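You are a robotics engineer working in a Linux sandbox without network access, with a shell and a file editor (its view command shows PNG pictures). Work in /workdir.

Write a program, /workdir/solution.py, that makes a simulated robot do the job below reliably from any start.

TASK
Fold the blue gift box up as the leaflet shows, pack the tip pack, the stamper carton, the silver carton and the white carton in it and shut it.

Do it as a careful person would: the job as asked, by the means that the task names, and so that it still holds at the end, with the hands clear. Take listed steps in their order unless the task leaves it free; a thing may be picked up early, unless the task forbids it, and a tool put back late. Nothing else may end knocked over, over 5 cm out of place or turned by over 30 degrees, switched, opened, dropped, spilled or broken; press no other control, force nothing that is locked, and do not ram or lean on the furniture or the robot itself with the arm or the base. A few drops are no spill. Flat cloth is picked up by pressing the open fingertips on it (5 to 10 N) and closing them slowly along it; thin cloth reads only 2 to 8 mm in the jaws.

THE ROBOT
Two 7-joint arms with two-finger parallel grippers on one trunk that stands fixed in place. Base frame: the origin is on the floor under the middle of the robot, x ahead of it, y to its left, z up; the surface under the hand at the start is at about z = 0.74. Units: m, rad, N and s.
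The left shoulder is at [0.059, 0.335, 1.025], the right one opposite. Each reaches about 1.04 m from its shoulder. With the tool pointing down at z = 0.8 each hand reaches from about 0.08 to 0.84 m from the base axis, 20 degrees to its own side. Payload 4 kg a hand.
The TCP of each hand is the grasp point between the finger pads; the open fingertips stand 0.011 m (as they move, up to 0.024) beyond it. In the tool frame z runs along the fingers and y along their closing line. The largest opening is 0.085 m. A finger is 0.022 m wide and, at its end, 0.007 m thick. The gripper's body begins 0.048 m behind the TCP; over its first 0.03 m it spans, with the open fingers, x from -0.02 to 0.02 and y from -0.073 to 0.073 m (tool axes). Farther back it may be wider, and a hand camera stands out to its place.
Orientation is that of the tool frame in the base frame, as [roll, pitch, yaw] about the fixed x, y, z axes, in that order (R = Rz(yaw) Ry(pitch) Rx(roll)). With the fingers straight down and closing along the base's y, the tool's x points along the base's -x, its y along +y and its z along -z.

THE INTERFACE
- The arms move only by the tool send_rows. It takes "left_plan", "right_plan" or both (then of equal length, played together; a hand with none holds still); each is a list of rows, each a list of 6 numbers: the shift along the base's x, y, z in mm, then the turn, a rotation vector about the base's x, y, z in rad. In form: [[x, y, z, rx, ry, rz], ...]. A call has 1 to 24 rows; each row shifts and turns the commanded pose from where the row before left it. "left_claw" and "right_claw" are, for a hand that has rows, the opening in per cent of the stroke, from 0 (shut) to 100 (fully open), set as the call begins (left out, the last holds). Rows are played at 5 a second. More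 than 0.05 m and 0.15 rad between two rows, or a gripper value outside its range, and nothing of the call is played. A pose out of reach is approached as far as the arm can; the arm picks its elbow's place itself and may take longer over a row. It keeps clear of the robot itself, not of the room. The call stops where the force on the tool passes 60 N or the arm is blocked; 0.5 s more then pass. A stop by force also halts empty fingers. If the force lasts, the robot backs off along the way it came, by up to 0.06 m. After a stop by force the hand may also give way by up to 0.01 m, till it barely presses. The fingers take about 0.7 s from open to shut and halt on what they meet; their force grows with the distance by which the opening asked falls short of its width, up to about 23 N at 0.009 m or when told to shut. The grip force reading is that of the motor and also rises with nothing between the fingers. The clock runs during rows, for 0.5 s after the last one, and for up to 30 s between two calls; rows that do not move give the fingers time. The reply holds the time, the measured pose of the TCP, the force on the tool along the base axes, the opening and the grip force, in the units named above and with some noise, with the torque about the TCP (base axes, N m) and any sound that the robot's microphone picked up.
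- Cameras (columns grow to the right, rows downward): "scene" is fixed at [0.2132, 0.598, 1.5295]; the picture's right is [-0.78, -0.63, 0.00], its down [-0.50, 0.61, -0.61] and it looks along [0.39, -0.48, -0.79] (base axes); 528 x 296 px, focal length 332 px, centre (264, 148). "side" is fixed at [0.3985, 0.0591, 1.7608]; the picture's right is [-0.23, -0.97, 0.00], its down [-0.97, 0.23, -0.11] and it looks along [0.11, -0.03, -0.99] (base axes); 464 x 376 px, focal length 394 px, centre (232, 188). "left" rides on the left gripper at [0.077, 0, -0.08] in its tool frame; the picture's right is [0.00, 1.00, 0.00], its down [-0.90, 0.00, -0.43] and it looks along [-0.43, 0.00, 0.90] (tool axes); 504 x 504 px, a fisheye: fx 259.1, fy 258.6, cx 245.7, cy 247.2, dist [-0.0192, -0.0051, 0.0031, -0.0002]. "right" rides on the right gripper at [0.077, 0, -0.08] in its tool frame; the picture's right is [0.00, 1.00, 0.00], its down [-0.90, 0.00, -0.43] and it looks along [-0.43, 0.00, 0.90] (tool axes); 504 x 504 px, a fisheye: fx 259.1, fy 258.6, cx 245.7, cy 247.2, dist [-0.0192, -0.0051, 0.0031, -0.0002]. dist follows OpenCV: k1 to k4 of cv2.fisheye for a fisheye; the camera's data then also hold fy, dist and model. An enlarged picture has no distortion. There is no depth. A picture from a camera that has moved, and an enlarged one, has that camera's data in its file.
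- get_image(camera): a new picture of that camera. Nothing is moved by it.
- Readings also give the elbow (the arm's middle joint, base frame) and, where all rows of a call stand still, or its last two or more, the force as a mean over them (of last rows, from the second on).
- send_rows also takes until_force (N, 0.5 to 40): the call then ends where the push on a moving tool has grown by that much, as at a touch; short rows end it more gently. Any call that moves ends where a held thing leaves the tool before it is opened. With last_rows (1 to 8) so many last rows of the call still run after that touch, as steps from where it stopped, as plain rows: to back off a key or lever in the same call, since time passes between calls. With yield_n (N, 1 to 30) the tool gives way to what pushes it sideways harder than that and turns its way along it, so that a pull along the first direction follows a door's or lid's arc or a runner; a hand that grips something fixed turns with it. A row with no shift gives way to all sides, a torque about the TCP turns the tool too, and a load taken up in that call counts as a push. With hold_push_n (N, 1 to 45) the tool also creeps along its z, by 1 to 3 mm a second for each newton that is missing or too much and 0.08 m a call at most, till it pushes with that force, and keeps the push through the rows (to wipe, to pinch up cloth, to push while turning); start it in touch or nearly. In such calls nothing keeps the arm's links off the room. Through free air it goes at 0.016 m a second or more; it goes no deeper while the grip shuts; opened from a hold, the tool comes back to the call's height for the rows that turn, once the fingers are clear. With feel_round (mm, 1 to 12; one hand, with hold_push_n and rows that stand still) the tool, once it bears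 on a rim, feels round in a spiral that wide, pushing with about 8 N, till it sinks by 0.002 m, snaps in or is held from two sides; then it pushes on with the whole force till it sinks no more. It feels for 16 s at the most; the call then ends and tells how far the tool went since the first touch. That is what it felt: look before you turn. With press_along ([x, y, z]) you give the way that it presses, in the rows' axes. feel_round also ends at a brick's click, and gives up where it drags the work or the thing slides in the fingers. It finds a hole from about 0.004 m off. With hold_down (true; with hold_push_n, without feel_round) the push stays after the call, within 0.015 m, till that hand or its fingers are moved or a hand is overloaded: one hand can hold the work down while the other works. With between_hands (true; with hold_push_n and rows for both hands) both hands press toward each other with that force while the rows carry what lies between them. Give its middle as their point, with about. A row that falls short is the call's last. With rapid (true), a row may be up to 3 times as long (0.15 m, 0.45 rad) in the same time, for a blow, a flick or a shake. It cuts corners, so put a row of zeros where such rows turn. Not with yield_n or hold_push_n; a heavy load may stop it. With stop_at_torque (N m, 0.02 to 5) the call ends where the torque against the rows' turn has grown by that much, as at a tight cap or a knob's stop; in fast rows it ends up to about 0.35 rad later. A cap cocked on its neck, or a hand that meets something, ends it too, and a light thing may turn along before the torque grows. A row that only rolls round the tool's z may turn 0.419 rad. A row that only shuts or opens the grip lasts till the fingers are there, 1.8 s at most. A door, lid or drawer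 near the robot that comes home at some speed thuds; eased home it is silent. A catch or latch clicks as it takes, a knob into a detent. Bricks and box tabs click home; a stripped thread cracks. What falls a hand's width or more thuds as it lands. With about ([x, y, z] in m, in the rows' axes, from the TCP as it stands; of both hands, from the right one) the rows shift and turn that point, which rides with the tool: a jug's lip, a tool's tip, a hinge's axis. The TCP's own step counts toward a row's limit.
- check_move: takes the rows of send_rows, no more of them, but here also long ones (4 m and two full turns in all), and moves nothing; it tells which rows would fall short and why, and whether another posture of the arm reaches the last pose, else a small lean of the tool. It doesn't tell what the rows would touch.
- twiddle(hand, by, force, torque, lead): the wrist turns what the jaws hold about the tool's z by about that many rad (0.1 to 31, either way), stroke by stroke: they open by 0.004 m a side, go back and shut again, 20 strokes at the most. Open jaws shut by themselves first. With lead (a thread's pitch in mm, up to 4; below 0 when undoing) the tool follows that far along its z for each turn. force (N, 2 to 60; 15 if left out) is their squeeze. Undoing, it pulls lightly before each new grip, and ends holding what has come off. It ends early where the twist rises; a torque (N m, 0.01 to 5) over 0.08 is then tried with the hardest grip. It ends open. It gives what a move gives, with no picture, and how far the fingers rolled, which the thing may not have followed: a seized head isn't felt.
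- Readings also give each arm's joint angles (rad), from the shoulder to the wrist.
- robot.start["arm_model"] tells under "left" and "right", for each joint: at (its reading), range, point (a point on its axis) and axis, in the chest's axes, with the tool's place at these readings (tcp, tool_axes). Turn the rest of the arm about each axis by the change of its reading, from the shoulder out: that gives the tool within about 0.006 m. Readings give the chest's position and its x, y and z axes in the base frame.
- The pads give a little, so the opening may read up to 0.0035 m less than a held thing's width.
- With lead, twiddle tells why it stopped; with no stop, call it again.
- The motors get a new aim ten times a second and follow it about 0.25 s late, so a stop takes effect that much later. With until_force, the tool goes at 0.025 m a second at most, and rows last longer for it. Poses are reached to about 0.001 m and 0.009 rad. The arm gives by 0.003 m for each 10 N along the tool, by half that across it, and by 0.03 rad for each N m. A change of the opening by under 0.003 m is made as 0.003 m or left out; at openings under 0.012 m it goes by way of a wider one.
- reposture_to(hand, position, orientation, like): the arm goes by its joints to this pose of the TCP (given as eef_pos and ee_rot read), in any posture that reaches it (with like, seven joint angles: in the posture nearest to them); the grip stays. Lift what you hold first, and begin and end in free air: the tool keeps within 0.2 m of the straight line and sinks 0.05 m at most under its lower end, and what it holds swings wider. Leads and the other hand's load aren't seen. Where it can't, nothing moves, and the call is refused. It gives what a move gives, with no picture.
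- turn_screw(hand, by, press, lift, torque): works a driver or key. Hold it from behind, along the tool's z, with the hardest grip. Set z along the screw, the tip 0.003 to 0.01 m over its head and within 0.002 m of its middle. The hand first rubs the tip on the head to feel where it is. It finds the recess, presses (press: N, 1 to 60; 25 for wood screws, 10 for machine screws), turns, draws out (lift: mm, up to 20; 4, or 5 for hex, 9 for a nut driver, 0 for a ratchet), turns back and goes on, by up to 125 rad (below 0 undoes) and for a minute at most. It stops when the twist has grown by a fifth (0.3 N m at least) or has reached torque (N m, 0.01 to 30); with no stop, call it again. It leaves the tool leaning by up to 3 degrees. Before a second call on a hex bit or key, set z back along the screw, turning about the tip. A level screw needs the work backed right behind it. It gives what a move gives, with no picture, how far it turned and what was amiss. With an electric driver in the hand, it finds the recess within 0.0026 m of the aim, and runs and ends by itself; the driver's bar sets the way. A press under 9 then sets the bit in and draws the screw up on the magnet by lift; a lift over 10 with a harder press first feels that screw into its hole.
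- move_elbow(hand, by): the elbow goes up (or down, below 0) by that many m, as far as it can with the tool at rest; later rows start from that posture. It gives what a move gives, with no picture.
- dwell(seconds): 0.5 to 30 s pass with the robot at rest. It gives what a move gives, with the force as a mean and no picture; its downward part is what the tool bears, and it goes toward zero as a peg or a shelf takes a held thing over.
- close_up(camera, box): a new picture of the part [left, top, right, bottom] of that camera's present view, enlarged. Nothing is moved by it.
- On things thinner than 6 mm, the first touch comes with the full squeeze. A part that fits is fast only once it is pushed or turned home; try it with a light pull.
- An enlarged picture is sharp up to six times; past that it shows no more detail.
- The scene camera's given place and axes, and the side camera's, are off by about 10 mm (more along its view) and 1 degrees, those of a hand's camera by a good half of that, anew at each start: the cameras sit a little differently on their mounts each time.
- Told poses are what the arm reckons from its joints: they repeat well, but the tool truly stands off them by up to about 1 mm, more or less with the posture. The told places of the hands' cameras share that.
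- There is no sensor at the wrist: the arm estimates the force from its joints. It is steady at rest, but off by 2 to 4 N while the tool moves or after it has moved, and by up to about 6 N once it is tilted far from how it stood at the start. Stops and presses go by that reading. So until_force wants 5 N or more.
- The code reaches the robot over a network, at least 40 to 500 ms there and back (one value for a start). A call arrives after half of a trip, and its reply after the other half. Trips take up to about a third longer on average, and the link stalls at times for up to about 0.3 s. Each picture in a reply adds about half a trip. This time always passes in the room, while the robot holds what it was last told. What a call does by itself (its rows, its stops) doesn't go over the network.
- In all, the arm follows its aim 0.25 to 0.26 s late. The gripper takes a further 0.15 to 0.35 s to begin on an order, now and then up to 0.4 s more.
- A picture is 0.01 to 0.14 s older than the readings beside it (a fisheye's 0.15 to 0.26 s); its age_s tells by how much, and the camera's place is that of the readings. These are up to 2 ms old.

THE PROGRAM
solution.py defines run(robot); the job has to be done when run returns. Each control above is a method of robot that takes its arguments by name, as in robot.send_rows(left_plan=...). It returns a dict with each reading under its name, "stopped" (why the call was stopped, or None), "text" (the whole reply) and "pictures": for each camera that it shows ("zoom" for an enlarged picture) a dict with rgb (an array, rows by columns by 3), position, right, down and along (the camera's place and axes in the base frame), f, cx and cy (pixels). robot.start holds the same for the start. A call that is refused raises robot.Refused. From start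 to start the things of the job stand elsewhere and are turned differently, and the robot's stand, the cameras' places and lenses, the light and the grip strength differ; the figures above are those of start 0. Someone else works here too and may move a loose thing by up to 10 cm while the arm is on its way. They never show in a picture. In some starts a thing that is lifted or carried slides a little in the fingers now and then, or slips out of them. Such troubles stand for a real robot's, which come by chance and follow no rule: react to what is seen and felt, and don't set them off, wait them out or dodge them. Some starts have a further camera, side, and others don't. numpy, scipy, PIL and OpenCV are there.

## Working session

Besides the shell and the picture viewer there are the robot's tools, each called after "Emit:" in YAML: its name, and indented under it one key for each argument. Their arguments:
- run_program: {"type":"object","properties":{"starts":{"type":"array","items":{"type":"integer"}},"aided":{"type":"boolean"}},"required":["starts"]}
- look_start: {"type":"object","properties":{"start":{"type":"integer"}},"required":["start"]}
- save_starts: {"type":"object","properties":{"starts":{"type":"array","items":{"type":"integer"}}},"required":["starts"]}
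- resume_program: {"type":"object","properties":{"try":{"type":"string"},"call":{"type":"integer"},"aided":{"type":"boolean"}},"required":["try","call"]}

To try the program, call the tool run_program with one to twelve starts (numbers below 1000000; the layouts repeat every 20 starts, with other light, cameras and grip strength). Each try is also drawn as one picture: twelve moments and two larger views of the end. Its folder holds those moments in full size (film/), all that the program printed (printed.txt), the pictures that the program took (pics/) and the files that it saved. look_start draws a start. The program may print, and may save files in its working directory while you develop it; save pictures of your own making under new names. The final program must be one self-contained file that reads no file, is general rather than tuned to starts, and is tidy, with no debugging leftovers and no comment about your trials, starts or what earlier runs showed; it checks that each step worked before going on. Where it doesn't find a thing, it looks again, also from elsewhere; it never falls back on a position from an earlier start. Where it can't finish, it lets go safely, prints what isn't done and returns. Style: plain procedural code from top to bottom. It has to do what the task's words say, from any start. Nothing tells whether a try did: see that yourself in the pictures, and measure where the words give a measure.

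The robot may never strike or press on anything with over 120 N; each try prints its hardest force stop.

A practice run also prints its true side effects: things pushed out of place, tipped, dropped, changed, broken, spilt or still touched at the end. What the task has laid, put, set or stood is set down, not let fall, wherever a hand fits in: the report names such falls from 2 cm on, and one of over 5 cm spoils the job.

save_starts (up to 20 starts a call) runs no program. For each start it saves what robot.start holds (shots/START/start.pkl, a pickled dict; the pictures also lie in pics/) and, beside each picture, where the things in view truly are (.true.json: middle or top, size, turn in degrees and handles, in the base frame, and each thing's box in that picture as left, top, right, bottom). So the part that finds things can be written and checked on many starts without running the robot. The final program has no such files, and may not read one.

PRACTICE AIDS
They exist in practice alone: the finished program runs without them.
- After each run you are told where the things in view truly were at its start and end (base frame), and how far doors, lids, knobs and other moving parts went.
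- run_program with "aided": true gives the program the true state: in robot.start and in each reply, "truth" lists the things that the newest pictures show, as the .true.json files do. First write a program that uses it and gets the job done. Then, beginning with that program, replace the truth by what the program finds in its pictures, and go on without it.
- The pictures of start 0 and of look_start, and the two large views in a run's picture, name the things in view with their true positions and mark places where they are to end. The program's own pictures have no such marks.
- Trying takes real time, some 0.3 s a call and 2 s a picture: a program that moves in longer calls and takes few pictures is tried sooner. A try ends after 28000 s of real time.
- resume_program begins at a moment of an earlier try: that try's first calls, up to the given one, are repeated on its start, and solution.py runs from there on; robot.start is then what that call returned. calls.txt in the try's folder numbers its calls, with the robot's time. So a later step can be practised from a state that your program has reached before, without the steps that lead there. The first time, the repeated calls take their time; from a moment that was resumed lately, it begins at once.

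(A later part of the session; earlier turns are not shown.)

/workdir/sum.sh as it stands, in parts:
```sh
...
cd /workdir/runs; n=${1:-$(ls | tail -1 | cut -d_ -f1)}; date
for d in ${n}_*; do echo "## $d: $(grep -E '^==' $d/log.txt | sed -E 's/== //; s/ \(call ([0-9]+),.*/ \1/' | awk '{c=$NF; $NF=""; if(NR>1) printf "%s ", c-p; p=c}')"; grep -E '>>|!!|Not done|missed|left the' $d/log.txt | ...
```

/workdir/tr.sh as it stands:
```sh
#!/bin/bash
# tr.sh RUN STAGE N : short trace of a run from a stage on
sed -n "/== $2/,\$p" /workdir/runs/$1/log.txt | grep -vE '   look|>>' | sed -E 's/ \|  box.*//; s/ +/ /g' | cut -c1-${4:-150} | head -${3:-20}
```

Emit:
run_program:
  starts: [42,47,49,53,55,58]
  aided: true

```text
start 42: the program ran to its end; ended at 1488 s after 754 calls; force stops 0; side effects: none; picture: runs/068_start42/film.png
truly, at the start (base frame, m): blue gift box middle [0.393, 0.083, 0.741], turned -71.0 degrees; tip pack middle [0.651, -0.121, 0.756], turned 85.0 degrees; blue gift box inside top [0.394, 0.083, 0.743], turned -71.0 degrees; stamper carton middle [0.578, -0.118, 0.76], turned 88.0 degrees; silver carton middle [0.51, -0.115, 0.759], turned 86.0 degrees; white carton middle [0.447, -0.112, 0.759], turned 87.0 degrees; blue gift box back wall middle [0.479, 0.112, 0.741], turned to -0.0 degrees (shut 90.0, open 0.0); blue gift box left back ear middle [0.444, 0.212, 0.741], turned to 0.0 degrees (shut 90.0, open 0.0); blue gift box right back ear middle [0.512, 0.012, 0.741], turned to 0.0 degrees (shut 90.0, open 0.0); blue gift box lid middle [0.56, 0.14, 0.741], turned to -0.0 degrees (shut 90.0, open 0.0); blue gift box left side middle [0.359, 0.183, 0.741], turned to -0.0 degrees (shut 90.0, open 0.0); blue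 gift box right side middle [0.427, -0.017, 0.741], turned to -0.0 degrees (shut 90.0, open 0.0); blue gift box front wall middle [0.307, 0.054, 0.741], turned to -0.0 degrees (shut 90.0, open 0.0); blue gift box left lid wing middle [0.532, 0.23, 0.741], turned to 0.0 degrees (shut 90.0, open 0.0); blue gift box right lid wing middle [0.593, 0.051, 0.741], turned to 0.0 degrees (shut 90.0, open 0.0); cream parts board middle [0.546, -0.116, 0.744], turned 88.0 degrees
truly, at the end (base frame, m): blue gift box middle [0.499, 0.174, 0.741], turned -10.0 degrees; tip pack middle [0.48, 0.184, 0.751], turned 80.0 degrees; blue gift box inside top [0.5, 0.176, 0.743], turned -10.0 degrees; stamper carton middle [0.523, 0.174, 0.76], turned 81.0 degrees; silver carton middle [0.442, 0.183, 0.754], turned 80.0 degrees; white carton middle [0.553, 0.166, 0.754], turned 80.0 degrees; blue gift box wall top middle [0.488, 0.112, 0.789], turned to 92.6 degrees (shut 90.0, open 0.0); blue gift box lid middle [0.5, 0.181, 0.791], turned to 91.5 degrees (shut 90.0, open 0.0); blue gift box lid flap middle [0.49, 0.12, 0.773], turned to 87.9 degrees (shut 90.0, open 0.0); blue gift box front wall middle [0.488, 0.108, 0.766], turned to 89.4 degrees (shut 90.0, open 0.0); blue gift box inner wall middle [0.489, 0.115, 0.766], turned to 86.5 degrees (shut 90.0, open 0.0); blue gift box right front ear middle [0.54, 0.103, 0.766], turned to 89.6 degrees (shut 90.0, open 0.0); blue gift box left front ear middle [0.437, 0.121, 0.766], turned to 89.6 degrees (shut 90.0, open 0.0); blue gift box left lid wing middle [0.424, 0.191, 0.773], turned to 89.1 degrees (shut 90.0, open 0.0); blue gift box right lid wing middle [0.576, 0.165, 0.773], turned to 87.7 degrees (shut 90.0, open 0.0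); blue gift box right side middle [0.58, 0.16, 0.766], turned to 89.5 degrees (shut 90.0, open 0.0)
truly, parts that move: blue gift box back wall turns from 90 (shut) to 0 (open) degrees: -0 at the start, -0.8 to 90.5 on the way, 87.2 at the end; blue gift box left back ear turns from 90 (shut) to 0 (open) degrees: 0 at the start, -24.3 to 144.9 on the way, 89.4 at the end; blue gift box right back ear turns from 90 (shut) to 0 (open) degrees: 0 at the start, -18.3 to 143.7 on the way, 89.4 at the end; blue gift box lid turns from 90 (shut) to 0 (open) degrees: -0 at the start, -0.4 to 91.5 on the way, 91.5 at the end; blue gift box left side turns from 90 (shut) to 0 (open) degrees: -0 at the start, -0 to 145.1 on the way, 89.5 at the end; blue gift box right side turns from 90 (shut) to 0 (open) degrees: -0 at the start, -0 to 142.9 on the way, 89.5 at the end; blue gift box front wall turns from 90 (shut) to 0 (open) degrees: -0 at the start, -0.2 to 90.7 on the way, 89.4 at the end; blue gift box left lid wing turns from 90 (shut) to 0 (open) degrees: 0 at the start, 0 to 153.7 on the way, 89.1 at the end
With the tip pack: it has slipped from the fingers
With the stamper carton: it has slipped from the fingers
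With the stamper carton: it has slipped from the fingers
With the silver carton: it has slipped from the fingers
With the white carton: it has slipped from the fingers
The box is folded, packed and shut.

start 47: the program ran to its end; ended at 1592 s after 862 calls; force stops 0; side effects: none; picture: runs/068_start47/film.png
truly, at the start (base frame, m): blue gift box middle [0.569, 0.174, 0.741], turned -76.0 degrees; tip pack middle [0.588, -0.099, 0.756], turned -150.0 degrees; blue gift box inside top [0.571, 0.175, 0.743], turned -76.0 degrees; stamper carton middle [0.628, -0.161, 0.76], turned -147.0 degrees; silver carton middle [0.665, -0.217, 0.759], turned -149.0 degrees; white carton middle [0.7, -0.271, 0.759], turned -148.0 degrees; cream parts board middle [0.645, -0.187, 0.744], turned -147.0 degrees; blue gift box front wall middle [0.481, 0.152, 0.741], turned to -0.0 degrees (shut 90.0, open 0.0); blue gift box wall top middle [0.455, 0.145, 0.741], turned to -0.0 degrees (shut 90.0, open 0.0); blue gift box inner wall middle [0.429, 0.138, 0.741], turned to 0.0 degrees (shut 90.0, open 0.0); blue gift box left front ear middle [0.454, 0.254, 0.741], turned to -0.0 degrees (shut 90.0, open 0.0); blue gift box right front ear middle [0.506, 0.049, 0.741], turned to -0.0 degrees (shut 90.0, open 0.0); blue gift box left side middle [0.543, 0.277, 0.741], turned to -0.0 degrees (shut 90.0, open 0.0); blue gift box right side middle [0.596, 0.072, 0.741], turned to -0.0 degrees (shut 90.0, open 0.0); blue gift box back wall middle [0.657, 0.197, 0.741], turned to -0.0 degrees (shut 90.0, open 0.0); blue gift box left back ear middle [0.63, 0.299, 0.741], turned to 0.0 degrees (shut 90.0, open 0.0)
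truly, at the end (base frame, m): blue gift box middle [0.518, 0.19, 0.741], turned -12.0 degrees; tip pack middle [0.5, 0.199, 0.751], turned 78.0 degrees; blue gift box inside top [0.519, 0.191, 0.743], turned -12.0 degrees; stamper carton middle [0.539, 0.187, 0.755], turned -103.0 degrees; silver carton middle [0.458, 0.196, 0.754], turned -102.0 degrees; white carton middle [0.572, 0.178, 0.754], turned -102.0 degrees; blue gift box wall top middle [0.505, 0.127, 0.789], turned to 92.6 degrees (shut 90.0, open 0.0); blue gift box lid middle [0.52, 0.197, 0.791], turned to 91.4 degrees (shut 90.0, open 0.0); blue gift box lid flap middle [0.507, 0.136, 0.773], turned to 88.0 degrees (shut 90.0, open 0.0); blue gift box front wall middle [0.505, 0.124, 0.766], turned to 89.4 degrees (shut 90.0, open 0.0); blue gift box inner wall middle [0.506, 0.131, 0.766], turned to 86.6 degrees (shut 90.0, open 0.0); blue gift box right front ear middle [0.557, 0.117, 0.766], turned to 89.6 degrees (shut 90.0, open 0.0); blue gift box left front ear middle [0.454, 0.138, 0.766], turned to 89.6 degrees (shut 90.0, open 0.0); blue gift box right lid wing middle [0.595, 0.177, 0.773], turned to 87.7 degrees (shut 90.0, open 0.0); blue gift box left lid wing middle [0.444, 0.209, 0.773], turned to 89.6 degrees (shut 90.0, open 0.0); blue gift box right side middle [0.598, 0.173, 0.766], turned to 89.6 degrees (shut 90.0, open 0.0)
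truly, parts that move: blue gift box front wall turns from 90 (shut) to 0 (open) degrees: -0 at the start, -0.2 to 90.6 on the way, 89.4 at the end; blue gift box wall top turns from 90 (shut) to 0 (open) degrees: -0 at the start, -2 to 95 on the way, 92.6 at the end; blue gift box inner wall turns from 90 (shut) to 0 (open) degrees: 0 at the start, 0 to 127.4 on the way, 86.6 at the end; blue gift box left front ear turns from 90 (shut) to 0 (open) degrees: -0 at the start, -22.5 to 141.5 on the way, 89.6 at the end; blue gift box right front ear turns from 90 (shut) to 0 (open) degrees: -0 at the start, -27.9 to 143.5 on the way, 89.6 at the end; blue gift box left side turns from 90 (shut) to 0 (open) degrees: -0 at the start, -0 to 144.5 on the way, 89.5 at the end; blue gift box right side turns from 90 (shut) to 0 (open) degrees: -0 at the start, -0 to 146.9 on the way, 89.6 at the end; blue gift box back wall turns from 90 (shut) to 0 (open) degrees: -0 at the start, -0.9 to 90.5 on the way, 87.2 at the end
With the tip pack: it has slipped from the fingers
With the stamper carton: it has slipped from the fingers
With the silver carton: it has slipped from the fingers
With the silver carton: it has slipped from the fingers
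With the white carton: it has slipped from the fingers
With the white carton: it has slipped from the fingers
The box is folded, packed and shut.

start 49: the program ran to its end; ended at 1705 s after 825 calls; force stops 0; side effects: none; picture: runs/068_start49/film.png
truly, at the start (base frame, m): blue gift box middle [0.423, 0.1, 0.741], turned -7.0 degrees; tip pack middle [0.722, -0.133, 0.756], turned 98.0 degrees; blue gift box inside top [0.423, 0.101, 0.743], turned -7.0 degrees; stamper carton middle [0.65, -0.146, 0.76], turned 101.0 degrees; silver carton middle [0.583, -0.159, 0.759], turned 99.0 degrees; white carton middle [0.521, -0.171, 0.759], turned 100.0 degrees; blue gift box right side middle [0.528, 0.087, 0.741], turned to -0.0 degrees (shut 90.0, open 0.0); blue gift box back wall middle [0.433, 0.19, 0.741], turned to -0.0 degrees (shut 90.0, open 0.0); blue gift box front wall middle [0.412, 0.009, 0.741], turned to -0.0 degrees (shut 90.0, open 0.0); blue gift box right back ear middle [0.538, 0.177, 0.741], turned to 0.0 degrees (shut 90.0, open 0.0); blue gift box wall top middle [0.409, -0.018, 0.741], turned to -0.0 degrees (shut 90.0, open 0.0); blue gift box right front ear middle [0.517, -0.004, 0.741], turned to -0.0 degrees (shut 90.0, open 0.0); blue gift box left side middle [0.318, 0.112, 0.741], turned to -0.0 degrees (shut 90.0, open 0.0); blue gift box inner wall middle [0.406, -0.045, 0.741], turned to 0.0 degrees (shut 90.0, open 0.0); blue gift box left back ear middle [0.329, 0.202, 0.741], turned to 0.0 degrees (shut 90.0, open 0.0); blue gift box left front ear middle [0.307, 0.02, 0.741], turned to -0.0 degrees (shut 90.0, open 0.0)
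truly, at the end (base frame, m): blue gift box middle [0.499, 0.166, 0.741], turned -8.0 degrees; tip pack middle [0.48, 0.174, 0.751], turned 82.0 degrees; stamper carton middle [0.52, 0.167, 0.755], turned 81.0 degrees; silver carton middle [0.443, 0.176, 0.754], turned 81.0 degrees; white carton middle [0.552, 0.159, 0.754], turned 82.0 degrees; blue gift box wall top middle [0.49, 0.103, 0.789], turned to 92.6 degrees (shut 90.0, open 0.0); blue gift box lid middle [0.5, 0.173, 0.791], turned to 91.4 degrees (shut 90.0, open 0.0); blue gift box lid flap middle [0.491, 0.112, 0.773], turned to 88.0 degrees (shut 90.0, open 0.0); blue gift box front wall middle [0.489, 0.1, 0.766], turned to 89.4 degrees (shut 90.0, open 0.0); blue gift box inner wall middle [0.49, 0.107, 0.766], turned to 86.6 degrees (shut 90.0, open 0.0); blue gift box left front ear middle [0.438, 0.111, 0.766], turned to 89.6 degrees (shut 90.0, open 0.0); blue gift box right front ear middle [0.542, 0.096, 0.766], turned to 89.6 degrees (shut 90.0, open 0.0); blue gift box left lid wing middle [0.423, 0.181, 0.773], turned to 90.1 degrees (shut 90.0, open 0.0); blue gift box left side middle [0.418, 0.178, 0.766], turned to 89.5 degrees (shut 90.0, open 0.0); blue gift box right side middle [0.58, 0.154, 0.766], turned to 89.5 degrees (shut 90.0, open 0.0); blue gift box back wall middle [0.509, 0.233, 0.766], turned to 87.2 degrees (shut 90.0, open 0.0)
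truly, parts that move: blue gift box right side turns from 90 (shut) to 0 (open) degrees: -0 at the start, -0 to 145.7 on the way, 89.5 at the end; blue gift box back wall turns from 90 (shut) to 0 (open) degrees: -0 at the start, -0.9 to 90.5 on the way, 87.2 at the end; blue gift box front wall turns from 90 (shut) to 0 (open) degrees: -0 at the start, -0.2 to 90.6 on the way, 89.4 at the end; blue gift box right back ear turns from 90 (shut) to 0 (open) degrees: 0 at the start, -25.9 to 143.9 on the way, 89.4 at the end; blue gift box wall top turns from 90 (shut) to 0 (open) degrees: -0 at the start, -2 to 94.8 on the way, 92.6 at the end; blue gift box right front ear turns from 90 (shut) to 0 (open) degrees: -0 at the start, -25.9 to 143.2 on the way, 89.6 at the end; blue gift box left side turns from 90 (shut) to 0 (open) degrees: -0 at the start, -0 to 146.8 on the way, 89.5 at the end; blue gift box inner wall turns from 90 (shut) to 0 (open) degrees: 0 at the start, 0 to 127 on the way, 86.6 at the end
With the tip pack: it has slipped from the fingers
With the tip pack: it has slipped from the fingers
With the stamper carton: it wasn't caught
With the stamper carton: it has slipped from the fingers
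With the silver carton: it has slipped from the fingers
With the white carton: it has slipped from the fingers
The box is folded, packed and shut.

start 53: the program ran to its end; ended at 1917 s after 958 calls; force stops 0; side effects: none; picture: runs/068_start53/film.png
truly, at the start (base frame, m): blue gift box middle [0.541, 0.17, 0.741], turned -101.0 degrees; tip pack middle [0.774, -0.218, 0.756], turned 53.0 degrees; blue gift box inside top [0.543, 0.17, 0.743], turned -101.0 degrees; stamper carton middle [0.713, -0.178, 0.76], turned 56.0 degrees; silver carton middle [0.657, -0.14, 0.759], turned 54.0 degrees; white carton middle [0.604, -0.104, 0.759], turned 55.0 degrees; blue gift box front wall middle [0.452, 0.187, 0.741], turned to -0.0 degrees (shut 90.0, open 0.0); blue gift box wall top middle [0.425, 0.192, 0.741], turned to -0.0 degrees (shut 90.0, open 0.0); blue gift box left front ear middle [0.47, 0.291, 0.741], turned to -0.0 degrees (shut 90.0, open 0.0); blue gift box left side middle [0.561, 0.274, 0.741], turned to -0.0 degrees (shut 90.0, open 0.0); blue gift box inner wall middle [0.398, 0.197, 0.741], turned to 0.0 degrees (shut 90.0, open 0.0); blue gift box back wall middle [0.63, 0.153, 0.741], turned to -0.0 degrees (shut 90.0, open 0.0); blue gift box right front ear middle [0.43, 0.084, 0.741], turned to -0.0 degrees (shut 90.0, open 0.0); blue gift box right side middle [0.521, 0.066, 0.741], turned to -0.0 degrees (shut 90.0, open 0.0); blue gift box left back ear middle [0.649, 0.256, 0.741], turned to 0.0 degrees (shut 90.0, open 0.0); cream parts board middle [0.687, -0.16, 0.744], turned 56.0 degrees
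truly, at the end (base frame, m): blue gift box middle [0.5, 0.169, 0.741], turned -9.0 degrees; tip pack middle [0.483, 0.179, 0.751], turned -99.0 degrees; blue gift box inside top [0.5, 0.17, 0.743], turned -9.0 degrees; stamper carton middle [0.522, 0.169, 0.755], turned 80.0 degrees; silver carton middle [0.444, 0.178, 0.754], turned 81.0 degrees; white carton middle [0.554, 0.162, 0.754], turned -99.0 degrees; blue gift box wall top middle [0.49, 0.106, 0.789], turned to 92.7 degrees (shut 90.0, open 0.0); blue gift box lid middle [0.501, 0.176, 0.79], turned to 92.1 degrees (shut 90.0, open 0.0); blue gift box lid flap middle [0.491, 0.114, 0.771], turned to 87.4 degrees (shut 90.0, open 0.0); blue gift box front wall middle [0.489, 0.103, 0.766], turned to 89.4 degrees (shut 90.0, open 0.0); blue gift box inner wall middle [0.491, 0.11, 0.766], turned to 86.5 degrees (shut 90.0, open 0.0); blue gift box left front ear middle [0.438, 0.114, 0.766], turned to 89.6 degrees (shut 90.0, open 0.0); blue gift box right front ear middle [0.542, 0.098, 0.766], turned to 89.6 degrees (shut 90.0, open 0.0); blue gift box left lid wing middle [0.424, 0.185, 0.772], turned to 89.5 degrees (shut 90.0, open 0.0); blue gift box right lid wing middle [0.577, 0.161, 0.772], turned to 87.7 degrees (shut 90.0, open 0.0); blue gift box left side middle [0.419, 0.182, 0.766], turned to 89.5 degrees (shut 90.0, open 0.0)
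truly, parts that move: blue gift box front wall turns from 90 (shut) to 0 (open) degrees: -0 at the start, -0.2 to 90.6 on the way, 89.4 at the end; blue gift box wall top turns from 90 (shut) to 0 (open) degrees: -0 at the start, -0 to 94.9 on the way, 92.7 at the end; blue gift box left front ear turns from 90 (shut) to 0 (open) degrees: -0 at the start, -23.4 to 142.3 on the way, 89.6 at the end; blue gift box left side turns from 90 (shut) to 0 (open) degrees: -0 at the start, -0 to 144.7 on the way, 89.5 at the end; blue gift box inner wall turns from 90 (shut) to 0 (open) degrees: 0 at the start, 0 to 126.8 on the way, 86.5 at the end; blue gift box back wall turns from 90 (shut) to 0 (open) degrees: -0 at the start, -0.9 to 90.5 on the way, 87.3 at the end; blue gift box right front ear turns from 90 (shut) to 0 (open) degrees: -0 at the start, -17.5 to 145.1 on the way, 89.6 at the end; blue gift box right side turns from 90 (shut) to 0 (open) degrees: -0 at the start, -0 to 142.6 on the way, 89.5 at the end
With the tip pack: it has slipped from the fingers
With the tip pack: it has slipped from the fingers
With the stamper carton: it has slipped from the fingers
With the silver carton: it has slipped from the fingers
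With the silver carton: it has slipped from the fingers
With the white carton: it has slipped from the fingers
With the white carton: it has slipped from the fingers
The box is folded, packed and shut.

start 55: the program ran to its end; ended at 1760 s after 1034 calls; force stops 0; side effects: none; picture: runs/068_start55/film.png
truly, at the start (base frame, m): blue gift box middle [0.486, 0.174, 0.741], turned 8.0 degrees; tip pack middle [0.363, -0.163, 0.756], turned -85.0 degrees; blue gift box inside top [0.485, 0.176, 0.743], turned 8.0 degrees; stamper carton middle [0.435, -0.153, 0.76], turned -82.0 degrees; silver carton middle [0.503, -0.143, 0.759], turned -84.0 degrees; white carton middle [0.566, -0.134, 0.759], turned -83.0 degrees; blue gift box right side middle [0.59, 0.188, 0.741], turned to -0.0 degrees (shut 90.0, open 0.0); blue gift box front wall middle [0.497, 0.084, 0.741], turned to -0.0 degrees (shut 90.0, open 0.0); blue gift box back wall middle [0.474, 0.264, 0.741], turned to -0.0 degrees (shut 90.0, open 0.0); blue gift box right front ear middle [0.602, 0.096, 0.741], turned to -0.0 degrees (shut 90.0, open 0.0); blue gift box wall top middle [0.501, 0.057, 0.741], turned to -0.0 degrees (shut 90.0, open 0.0); cream parts board middle [0.467, -0.148, 0.744], turned -82.0 degrees; blue gift box right back ear middle [0.578, 0.277, 0.741], turned to 0.0 degrees (shut 90.0, open 0.0); blue gift box left side middle [0.381, 0.16, 0.741], turned to -0.0 degrees (shut 90.0, open 0.0); blue gift box inner wall middle [0.505, 0.03, 0.741], turned to 0.0 degrees (shut 90.0, open 0.0); blue gift box left front ear middle [0.393, 0.069, 0.741], turned to -0.0 degrees (shut 90.0, open 0.0)
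truly, at the end (base frame, m): blue gift box middle [0.52, 0.185, 0.741], turned -11.0 degrees; tip pack middle [0.501, 0.195, 0.751], turned 78.0 degrees; blue gift box inside top [0.52, 0.186, 0.743], turned -11.0 degrees; stamper carton middle [0.542, 0.185, 0.755], turned -101.0 degrees; silver carton middle [0.464, 0.197, 0.754], turned 79.0 degrees; white carton middle [0.575, 0.174, 0.754], turned -101.0 degrees; blue gift box wall top middle [0.508, 0.122, 0.789], turned to 92.6 degrees (shut 90.0, open 0.0); blue gift box lid middle [0.521, 0.192, 0.791], turned to 91.2 degrees (shut 90.0, open 0.0); blue gift box lid flap middle [0.509, 0.13, 0.773], turned to 88.2 degrees (shut 90.0, open 0.0); blue gift box front wall middle [0.507, 0.119, 0.766], turned to 89.4 degrees (shut 90.0, open 0.0); blue gift box inner wall middle [0.508, 0.126, 0.766], turned to 86.6 degrees (shut 90.0, open 0.0); blue gift box right front ear middle [0.559, 0.112, 0.766], turned to 89.6 degrees (shut 90.0, open 0.0); blue gift box left front ear middle [0.456, 0.132, 0.766], turned to 89.6 degrees (shut 90.0, open 0.0); blue gift box left lid wing middle [0.445, 0.203, 0.773], turned to 88.7 degrees (shut 90.0, open 0.0); blue gift box right side middle [0.6, 0.169, 0.766], turned to 89.5 degrees (shut 90.0, open 0.0); blue gift box left side middle [0.44, 0.2, 0.766], turned to 89.5 degrees (shut 90.0, open 0.0)
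truly, parts that move: blue gift box right side turns from 90 (shut) to 0 (open) degrees: -0 at the start, -0 to 141.9 on the way, 89.5 at the end; blue gift box front wall turns from 90 (shut) to 0 (open) degrees: -0 at the start, -0.2 to 90.6 on the way, 89.4 at the end; blue gift box back wall turns from 90 (shut) to 0 (open) degrees: -0 at the start, -0.8 to 90.5 on the way, 87.2 at the end; blue gift box right front ear turns from 90 (shut) to 0 (open) degrees: -0 at the start, -15.7 to 143 on the way, 89.6 at the end; blue gift box wall top turns from 90 (shut) to 0 (open) degrees: -0 at the start, -0.6 to 94.8 on the way, 92.6 at the end; blue gift box right back ear turns from 90 (shut) to 0 (open) degrees: 0 at the start, -15.7 to 144.3 on the way, 89.4 at the end; blue gift box left side turns from 90 (shut) to 0 (open) degrees: -0 at the start, -0 to 145.8 on the way, 89.5 at the end; blue gift box inner wall turns from 90 (shut) to 0 (open) degrees: 0 at the start, 0 to 123.4 on the way, 86.6 at the end
With the tip pack: it has slipped from the fingers
With the tip pack: it has slipped from the fingers
With the stamper carton: it has slipped from the fingers
With the stamper carton: it wasn't caught
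With the stamper carton: it has slipped from the fingers
With the silver carton: it has slipped from the fingers
With the white carton: it has slipped from the fingers
With the white carton: it has slipped from the fingers
The box is folded, packed and shut.

start 58: the program ran to its end; ended at 1347 s after 802 calls; force stops 0; side effects: gift silver was dropped, not set down; picture: runs/068_start58/film.png
truly, at the start (base frame, m): blue gift box middle [0.402, 0.173, 0.741], turned -109.0 degrees; tip pack middle [0.42, -0.171, 0.756], turned -98.0 degrees; blue gift box inside top [0.403, 0.173, 0.743], turned -109.0 degrees; stamper carton middle [0.493, -0.178, 0.76], turned -95.0 degrees; silver carton middle [0.561, -0.184, 0.759], turned -97.0 degrees; white carton middle [0.625, -0.189, 0.759], turned -96.0 degrees; blue gift box back wall middle [0.488, 0.144, 0.741], turned to -0.0 degrees (shut 90.0, open 0.0); cream parts board middle [0.525, -0.18, 0.744], turned -95.0 degrees; blue gift box right back ear middle [0.453, 0.044, 0.741], turned to 0.0 degrees (shut 90.0, open 0.0); blue gift box right side middle [0.367, 0.074, 0.741], turned to -0.0 degrees (shut 90.0, open 0.0); blue gift box lid middle [0.568, 0.116, 0.741], turned to -0.0 degrees (shut 90.0, open 0.0); blue gift box left back ear middle [0.522, 0.243, 0.741], turned to 0.0 degrees (shut 90.0, open 0.0); blue gift box left side middle [0.436, 0.273, 0.741], turned to -0.0 degrees (shut 90.0, open 0.0); blue gift box right lid wing middle [0.54, 0.025, 0.741], turned to 0.0 degrees (shut 90.0, open 0.0); blue gift box front wall middle [0.316, 0.203, 0.741], turned to -0.0 degrees (shut 90.0, open 0.0); blue gift box right front ear middle [0.28, 0.104, 0.741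], turned to -0.0 degrees (shut 90.0, open 0.0)
truly, at the end (base frame, m): blue gift box middle [0.539, 0.23, 0.741], turned -16.0 degrees; tip pack middle [0.52, 0.24, 0.751], turned -106.0 degrees; blue gift box inside top [0.539, 0.231, 0.743], turned -16.0 degrees; stamper carton middle [0.561, 0.228, 0.755], turned -106.0 degrees; silver carton middle [0.475, 0.231, 0.754], turned -104.0 degrees; white carton middle [0.625, -0.189, 0.759], turned -96.0 degrees; blue gift box wall top middle [0.521, 0.169, 0.789], turned to 91.3 degrees (shut 90.0, open 0.0); blue gift box right front ear middle [0.572, 0.154, 0.766], turned to 89.6 degrees (shut 90.0, open 0.0); blue gift box front wall middle [0.52, 0.165, 0.766], turned to 89.4 degrees (shut 90.0, open 0.0); blue gift box inner wall middle [0.522, 0.172, 0.766], turned to 87.8 degrees (shut 90.0, open 0.0); blue gift box left front ear middle [0.471, 0.183, 0.766], turned to 89.6 degrees (shut 90.0, open 0.0); blue gift box right side middle [0.617, 0.207, 0.766], turned to 89.3 degrees (shut 90.0, open 0.0); blue gift box lid flap middle [0.6, 0.444, 0.835], turned to 58.5 degrees (shut 90.0, open 0.0); blue gift box left side middle [0.46, 0.252, 0.766], turned to 89.4 degrees (shut 90.0, open 0.0); blue gift box right back ear middle [0.61, 0.279, 0.766], turned to 82.5 degrees (shut 90.0, open 0.0); blue gift box left lid wing middle [0.509, 0.405, 0.806], turned to 89.6 degrees (shut 90.0, open 0.0)
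truly, parts that move: blue gift box back wall turns from 90 (shut) to 0 (open) degrees: -0 at the start, -0.9 to 84.6 on the way, 25.5 at the end; blue gift box right back ear turns from 90 (shut) to 0 (open) degrees: 0 at the start, -16.9 to 143.7 on the way, 82.5 at the end; blue gift box right side turns from 90 (shut) to 0 (open) degrees: -0 at the start, -0 to 142.5 on the way, 89.3 at the end; blue gift box lid turns from 90 (shut) to 0 (open) degrees: -0 at the start, -1 to 0.2 on the way, 0.1 at the end; blue gift box left back ear turns from 90 (shut) to 0 (open) degrees: 0 at the start, -22 to 147.8 on the way, 84.6 at the end; blue gift box left side turns from 90 (shut) to 0 (open) degrees: -0 at the start, -0 to 144.3 on the way, 89.4 at the end; blue gift box right lid wing turns from 90 (shut) to 0 (open) degrees: 0 at the start, 0 to 154.3 on the way, 88.7 at the end; blue gift box front wall turns from 90 (shut) to 0 (open) degrees: -0 at the start, -0.2 to 90.6 on the way, 89.4 at the end
With the tip pack: it has slipped from the fingers
With the tip pack: it has slipped from the fingers
With the stamper carton: it has slipped from the fingers
With the stamper carton: it has slipped from the fingers
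With the silver carton: it has slipped from the fingers
With the silver carton: it has slipped from the fingers
Not done: packing it, shutting it (the silver carton doesn't lie in the box).
```

```bash
cd /workdir; cp -r dev old/dev_068; ./tr.sh 068_start58 'silver carton4.5' 30 130; for s in 47 55; do echo "## $s"; grep -B2 -A2 nudged runs/068_start$s/log.txt | sed -E 's/ +/ /g' | cut -c1-150; done; for s in 49 55; do echo "## $s"; grep -B4 -A4 "wasn't caught" runs/068_start$s/log.txt | grep -v ' look' | sed -E 's/ +/ /g' | cut -c1-150; done
```

```text
== silver carton4.5 (call 579, 996s) elbow before -0.2529
 fit silver carton 0.48 0.38 [ 560.5 -183.9 770. 83. ] (62, 23, 22) err[-0.5 0.1] z0 0 t0 uv[ 113. -334.8 19. ]
1013s grip 62 r:[ 113.1 -335. 19. ] F[ 0. -1. 0.] g62.0
 DROP silver carton lower 0.20 moving=False
!! it has slipped from the fingers
 solid silver carton 0.98 uv[-61.6 -1.3 14.4] inclines[-0. 2.6 87.4] err[ 0.4 -0.3 0.4] tilt 3/0
1066s grip 62.0 r:[-61.1 -3.1 12. ] F[ 0. -1. -0.] g62.0
 DROP silver carton wall 0.71 moving=True
!! it has slipped from the fingers
 solid silver carton 0.98 uv[-61.9 -20.8 14.4] inclines[ 0.1 3.1 86.9] err[0.1 0.5 0.4] tilt 3/0
1123s nudged r:[-56.4 -0.7 25. ] F[-1. -4. 1.] g18.4
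 solid silver carton 0.98 uv[-61.6 -20.6 14.3] inclines[-0. 2.1 87.9] err[ 0.9 -0. 0.3] tilt 2/0
1168s nudged r:[-55.6 -0.3 25.1] F[-1. -2. 2.] g18.0
 solid silver carton 0.98 uv[-61.7 -19.8 14.3] inclines[-0. 2.4 87.6] err[0.6 0.3 0.3] tilt 2/0
1214s nudged r:[-55.1 -0.7 25.1] F[-1. -5. 2.] g18.0
 solid silver carton 0.98 uv[-61.3 -19.4 14. ] inclines[-0. 0.1 89.9] err[ 0.8 -0.4 -0. ] tilt 0/0
1260s nudged r:[-56.8 -1.7 25.2] F[-0. -2. 4.] g17.6
 solid silver carton 0.98 uv[-61.6 -19.5 14. ] inclines[-0. 0.1 89.9] err[ 0.8 0.3 -0. ] tilt 0/0
1308s nudged r:[-56.1 -0.4 25.2] F[-0. -2. 3.] g18.0
 solid silver carton 0.98 uv[-60.7 -15.7 14. ] inclines[-0.1 0.2 89.8] err[ 0.7 -0.6 -0. ] tilt 0/0
Not done: the silver carton doesn't lie in the box
## 47
990s look [500.7 167.2 -9.9] [211, 205] box[-0.8 0.6] -0.1 t0 FLAP=61/56
 solid silver carton 0.96 uv[-62.1 -12.1 14.5] inclines[-0. 2.8 87.2] err[ 0.4 -2. 0.5] tilt 3/0
1033s nudged r:[-57.3 -0.9 24.4] F[ 0. -2. 2.] g18.5 | box[4.9 8.7] -1.1 t0
1038s look [508.1 174.9 -11. ] [221, 203] box[-1.1 -0.1] 0.0 t0 
1041s look [507.9 174.8 -11.1] [204, 203] box[-0.9 0.1] 0.1 t0 
 solid silver carton 0.97 uv[-61.9 -12.1 14.5] inclines[-0. 2.9 87.1] err[-0.2 -1.3 0.5] tilt 3/0
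1084s nudged r:[-56.5 -1.7 24.3] F[-0. -2. 4.] g17.7 | box[ 5.2 10.4] 0.1 t0
1090s look [515. 183.4 -11.6] [226, 209] box[-0.1 0.6] 0.6 t0 FLAP=60/56
1093s look [515.1 183.8 -11.6] [213, 198] box[-0.2 0.2] 0.6 t0 FLAP=60/56
 solid silver carton 0.98 uv[-61.9 -12.8 14.4] inclines[-0. 2.5 87.5] err[-0.1 -1.3 0.4] tilt 3/0
1135s nudged r:[-58.3 0.4 24.1] F[-1. -4. 5.] g17.9 | box[1.8 5.7] -0.4 t0
1140s look [518.8 188.6 -12. ] [223, 199] box[-0.8 0.2] 0.0 t0 FLAP=62/56
1142s look [518.7 188.8 -12. ] [225, 201] box[-0.8 0.1] 0.0 t0 rbe=88/84 FLAP=61/56
## 55
1080s look [501.5 164.2 -9.9] [174, 189] box[-1.8 1.5] -0.1 t0 lbe=68/84
 solid silver carton 0.96 uv[-64.2 -14.2 16. ] inclines[ 0.6 10.1 79.8] err[-1.1 -2.8 2. ] tilt 10/0
1118s nudged r:[-56. -0.1 24.6] F[-1. -2. 4.] g17.9 | box[ 4.7 10.8] -0.1 t0
1123s look [509. 171.2 -10.6] [179, 217] box[-1.5 2.5] 0.6 t0 lbe=68/84
1126s look [509.2 171.6 -10.4] [183, 213] box[-1.6 2.2] 0.4 t0 lbe=68/84
 solid silver carton 0.96 uv[-62.7 -10.7 16. ] inclines[ 0.6 9.9 80.1] err[-1.4 -2.6 2. ] tilt 10/0
1164s nudged r:[-57.3 -0. 24.6] F[-1. -2. 4.] g18.9 | box[3.2 9.2] 0.4 t0
1169s look [515.6 177.8 -10.5] [184, 202] box[-2. 1.9] 0.5 t0 lbe=68/84
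1171s look [515.8 178.3 -10.4] [197, 197] box[-2. 1.3] 0.4 t0 lbe=68/84
 solid silver carton 0.96 uv[-62.2 -9.9 16.1] inclines[ 0.5 10.9 79.1] err[-1.2 -2.2 2.1] tilt 11/0
1211s nudged r:[-57.3 -1.2 24.4] F[-0. -2. 5.] g18.4 | box[2.2 6.2] -0.6 t0
1216s look [520.8 182.8 -11.2] [170, 205] box[-2. 0.8] 0.2 t0 lbe=67/84 rbe=88/84
1218s look [520.4 182.7 -11.3] [199, 203] box[-1.6 1. ] 0.3 t0 lbe=67/84 rbe=88/84
## 49
 solid tip pack 0.99 uv[-20. 5.6 12.5] inclines[ 0.2 0.9 89.1] err[ 1.4 -1.5 1.5] tilt 1/180
== stamper carton4.5 (call 473, 1002s) elbow before -0.342
 fit stamper carton 1.01 0.88 0.74 0.86 [ 650.3 -147.7 772. 101. ] (52, 34, 24) err[ 0.3 -1.7] z0 0 t0 uv[ 194.8 -285.4 20. ]
1023s grip 52 r:[ 195.9 -287.3 16.4] F[0. 0. 0.] g40.5 | box[-1.5 0.8] 0.5 t0
!! it wasn't caught
 solid stamper carton 0.89 uv[ 166.1 -286.2 21.3] inclines[ 2.5 -1.2 87.3] err[ 1.1 -1.1 1.3] tilt 3/0
1077s grip 52.0 r:[ 166.9 -284.6 17.6] F[1. 1. 2.] g51.9 | box[-1.1 0.4] 0.5 t0
## 55
858s down r:[ 1.1 -156. 7.3] F[ 1. -2. 2.] g33.9 | box[-1.8 1.7] -0.1 t0
 solid stamper carton 0.89 uv[ 0.8 -154.9 14.1] inclines[ 1.4 1.3 88.1] err[-0.7 -2.1 2.1] tilt 2/0
904s grip 52.0 r:[ 0.8 -154. 10.6] F[ 1. -0. 0.] g40.3 | box[-1.8 2.1] -0.0 t0
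!! it wasn't caught
 solid stamper carton 0.88 uv[ -70. -126.4 13.9] inclines[ 2. 1.1 87.7] err[-0.5 -2.4 1.9] tilt 2/0
950s grip 52.0 r:[ -70. -125.9 13.9] F[ 0. -0. 3.] g52.0 | box[-1.8 1.8] 0.0 t0
```

```bash
cd /workdir && wc -l dev/*.py && cat mk.py
```

```text
  128 dev/dbg.py
  308 dev/fold.py
   65 dev/items.py
  139 dev/loose.py
   72 dev/main.py
  194 dev/motion.py
  277 dev/pack.py
  258 dev/vision.py
   18 dev/x1.py
   19 dev/x2.py
   32 dev/x3.py
   24 dev/x4.py
   26 dev/x5.py
 1560 total
#!/usr/bin/env python3
"""mk.py [final] [stop=NAME] [resume=RUN:STAGE]"""
import sys,os,re,py_compile
os.chdir('/workdir')
args=dict(a.split('=',1) if '=' in a else (a,1) for a in sys.argv[1:])
parts=['motion','vision','items','loose','fold','pack','main']
rd=lambda p: open(f'dev/{p}.py').read() if os.path.exists(f'dev/{p}.py') else ''
if 'final' in args:
    s=''.join(map(rd,parts))
    out=[]; lines=s.split('\n'); skip_indent=None
    for l in lines:
        if l.endswith('# dbg'):
            if l.split('#')[0].rstrip().endswith(':'): skip_indent=len(l)-len(l.lstrip())
            continue
        if skip_indent is not None:
            if l.strip() and len(l)-len(l.lstrip())>skip_indent: l=l[4:]
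            else: skip_indent=None
        out.append(l)
    s='\n'.join(out)
else:
    d=rd('dbg')
    if 'stop' in args: d=d.replace('STOP = None',f"STOP = {args['stop']!r}")
    if 'resume' in args:
        states={}
        for one in args['resume'].split(','):
            run,name=one.split(':')
            line=[l for l in open(f'runs/{run}/stages.txt') if l.split('|')[0]==name][0].strip().split('|')
            t=[l for l in open(f'runs/{run}/log.txt') if l.startswith(f'== {name} (')][0]
            states[int(re.search(r', (\d+)s\)',t).group(1))]=line[2]; print('resume',run,'call',line[1],t.strip())
        d=d.replace('RESUME = None',f'RESUME = {states!r}')
    s=''.join(map(rd,parts))+d+(rd(args['extra']) if 'extra' in args else '')
open('solution.py','w').write(s); py_compile.compile('solution.py',doraise=True); print(len(s.split('\n')),'lines')
```

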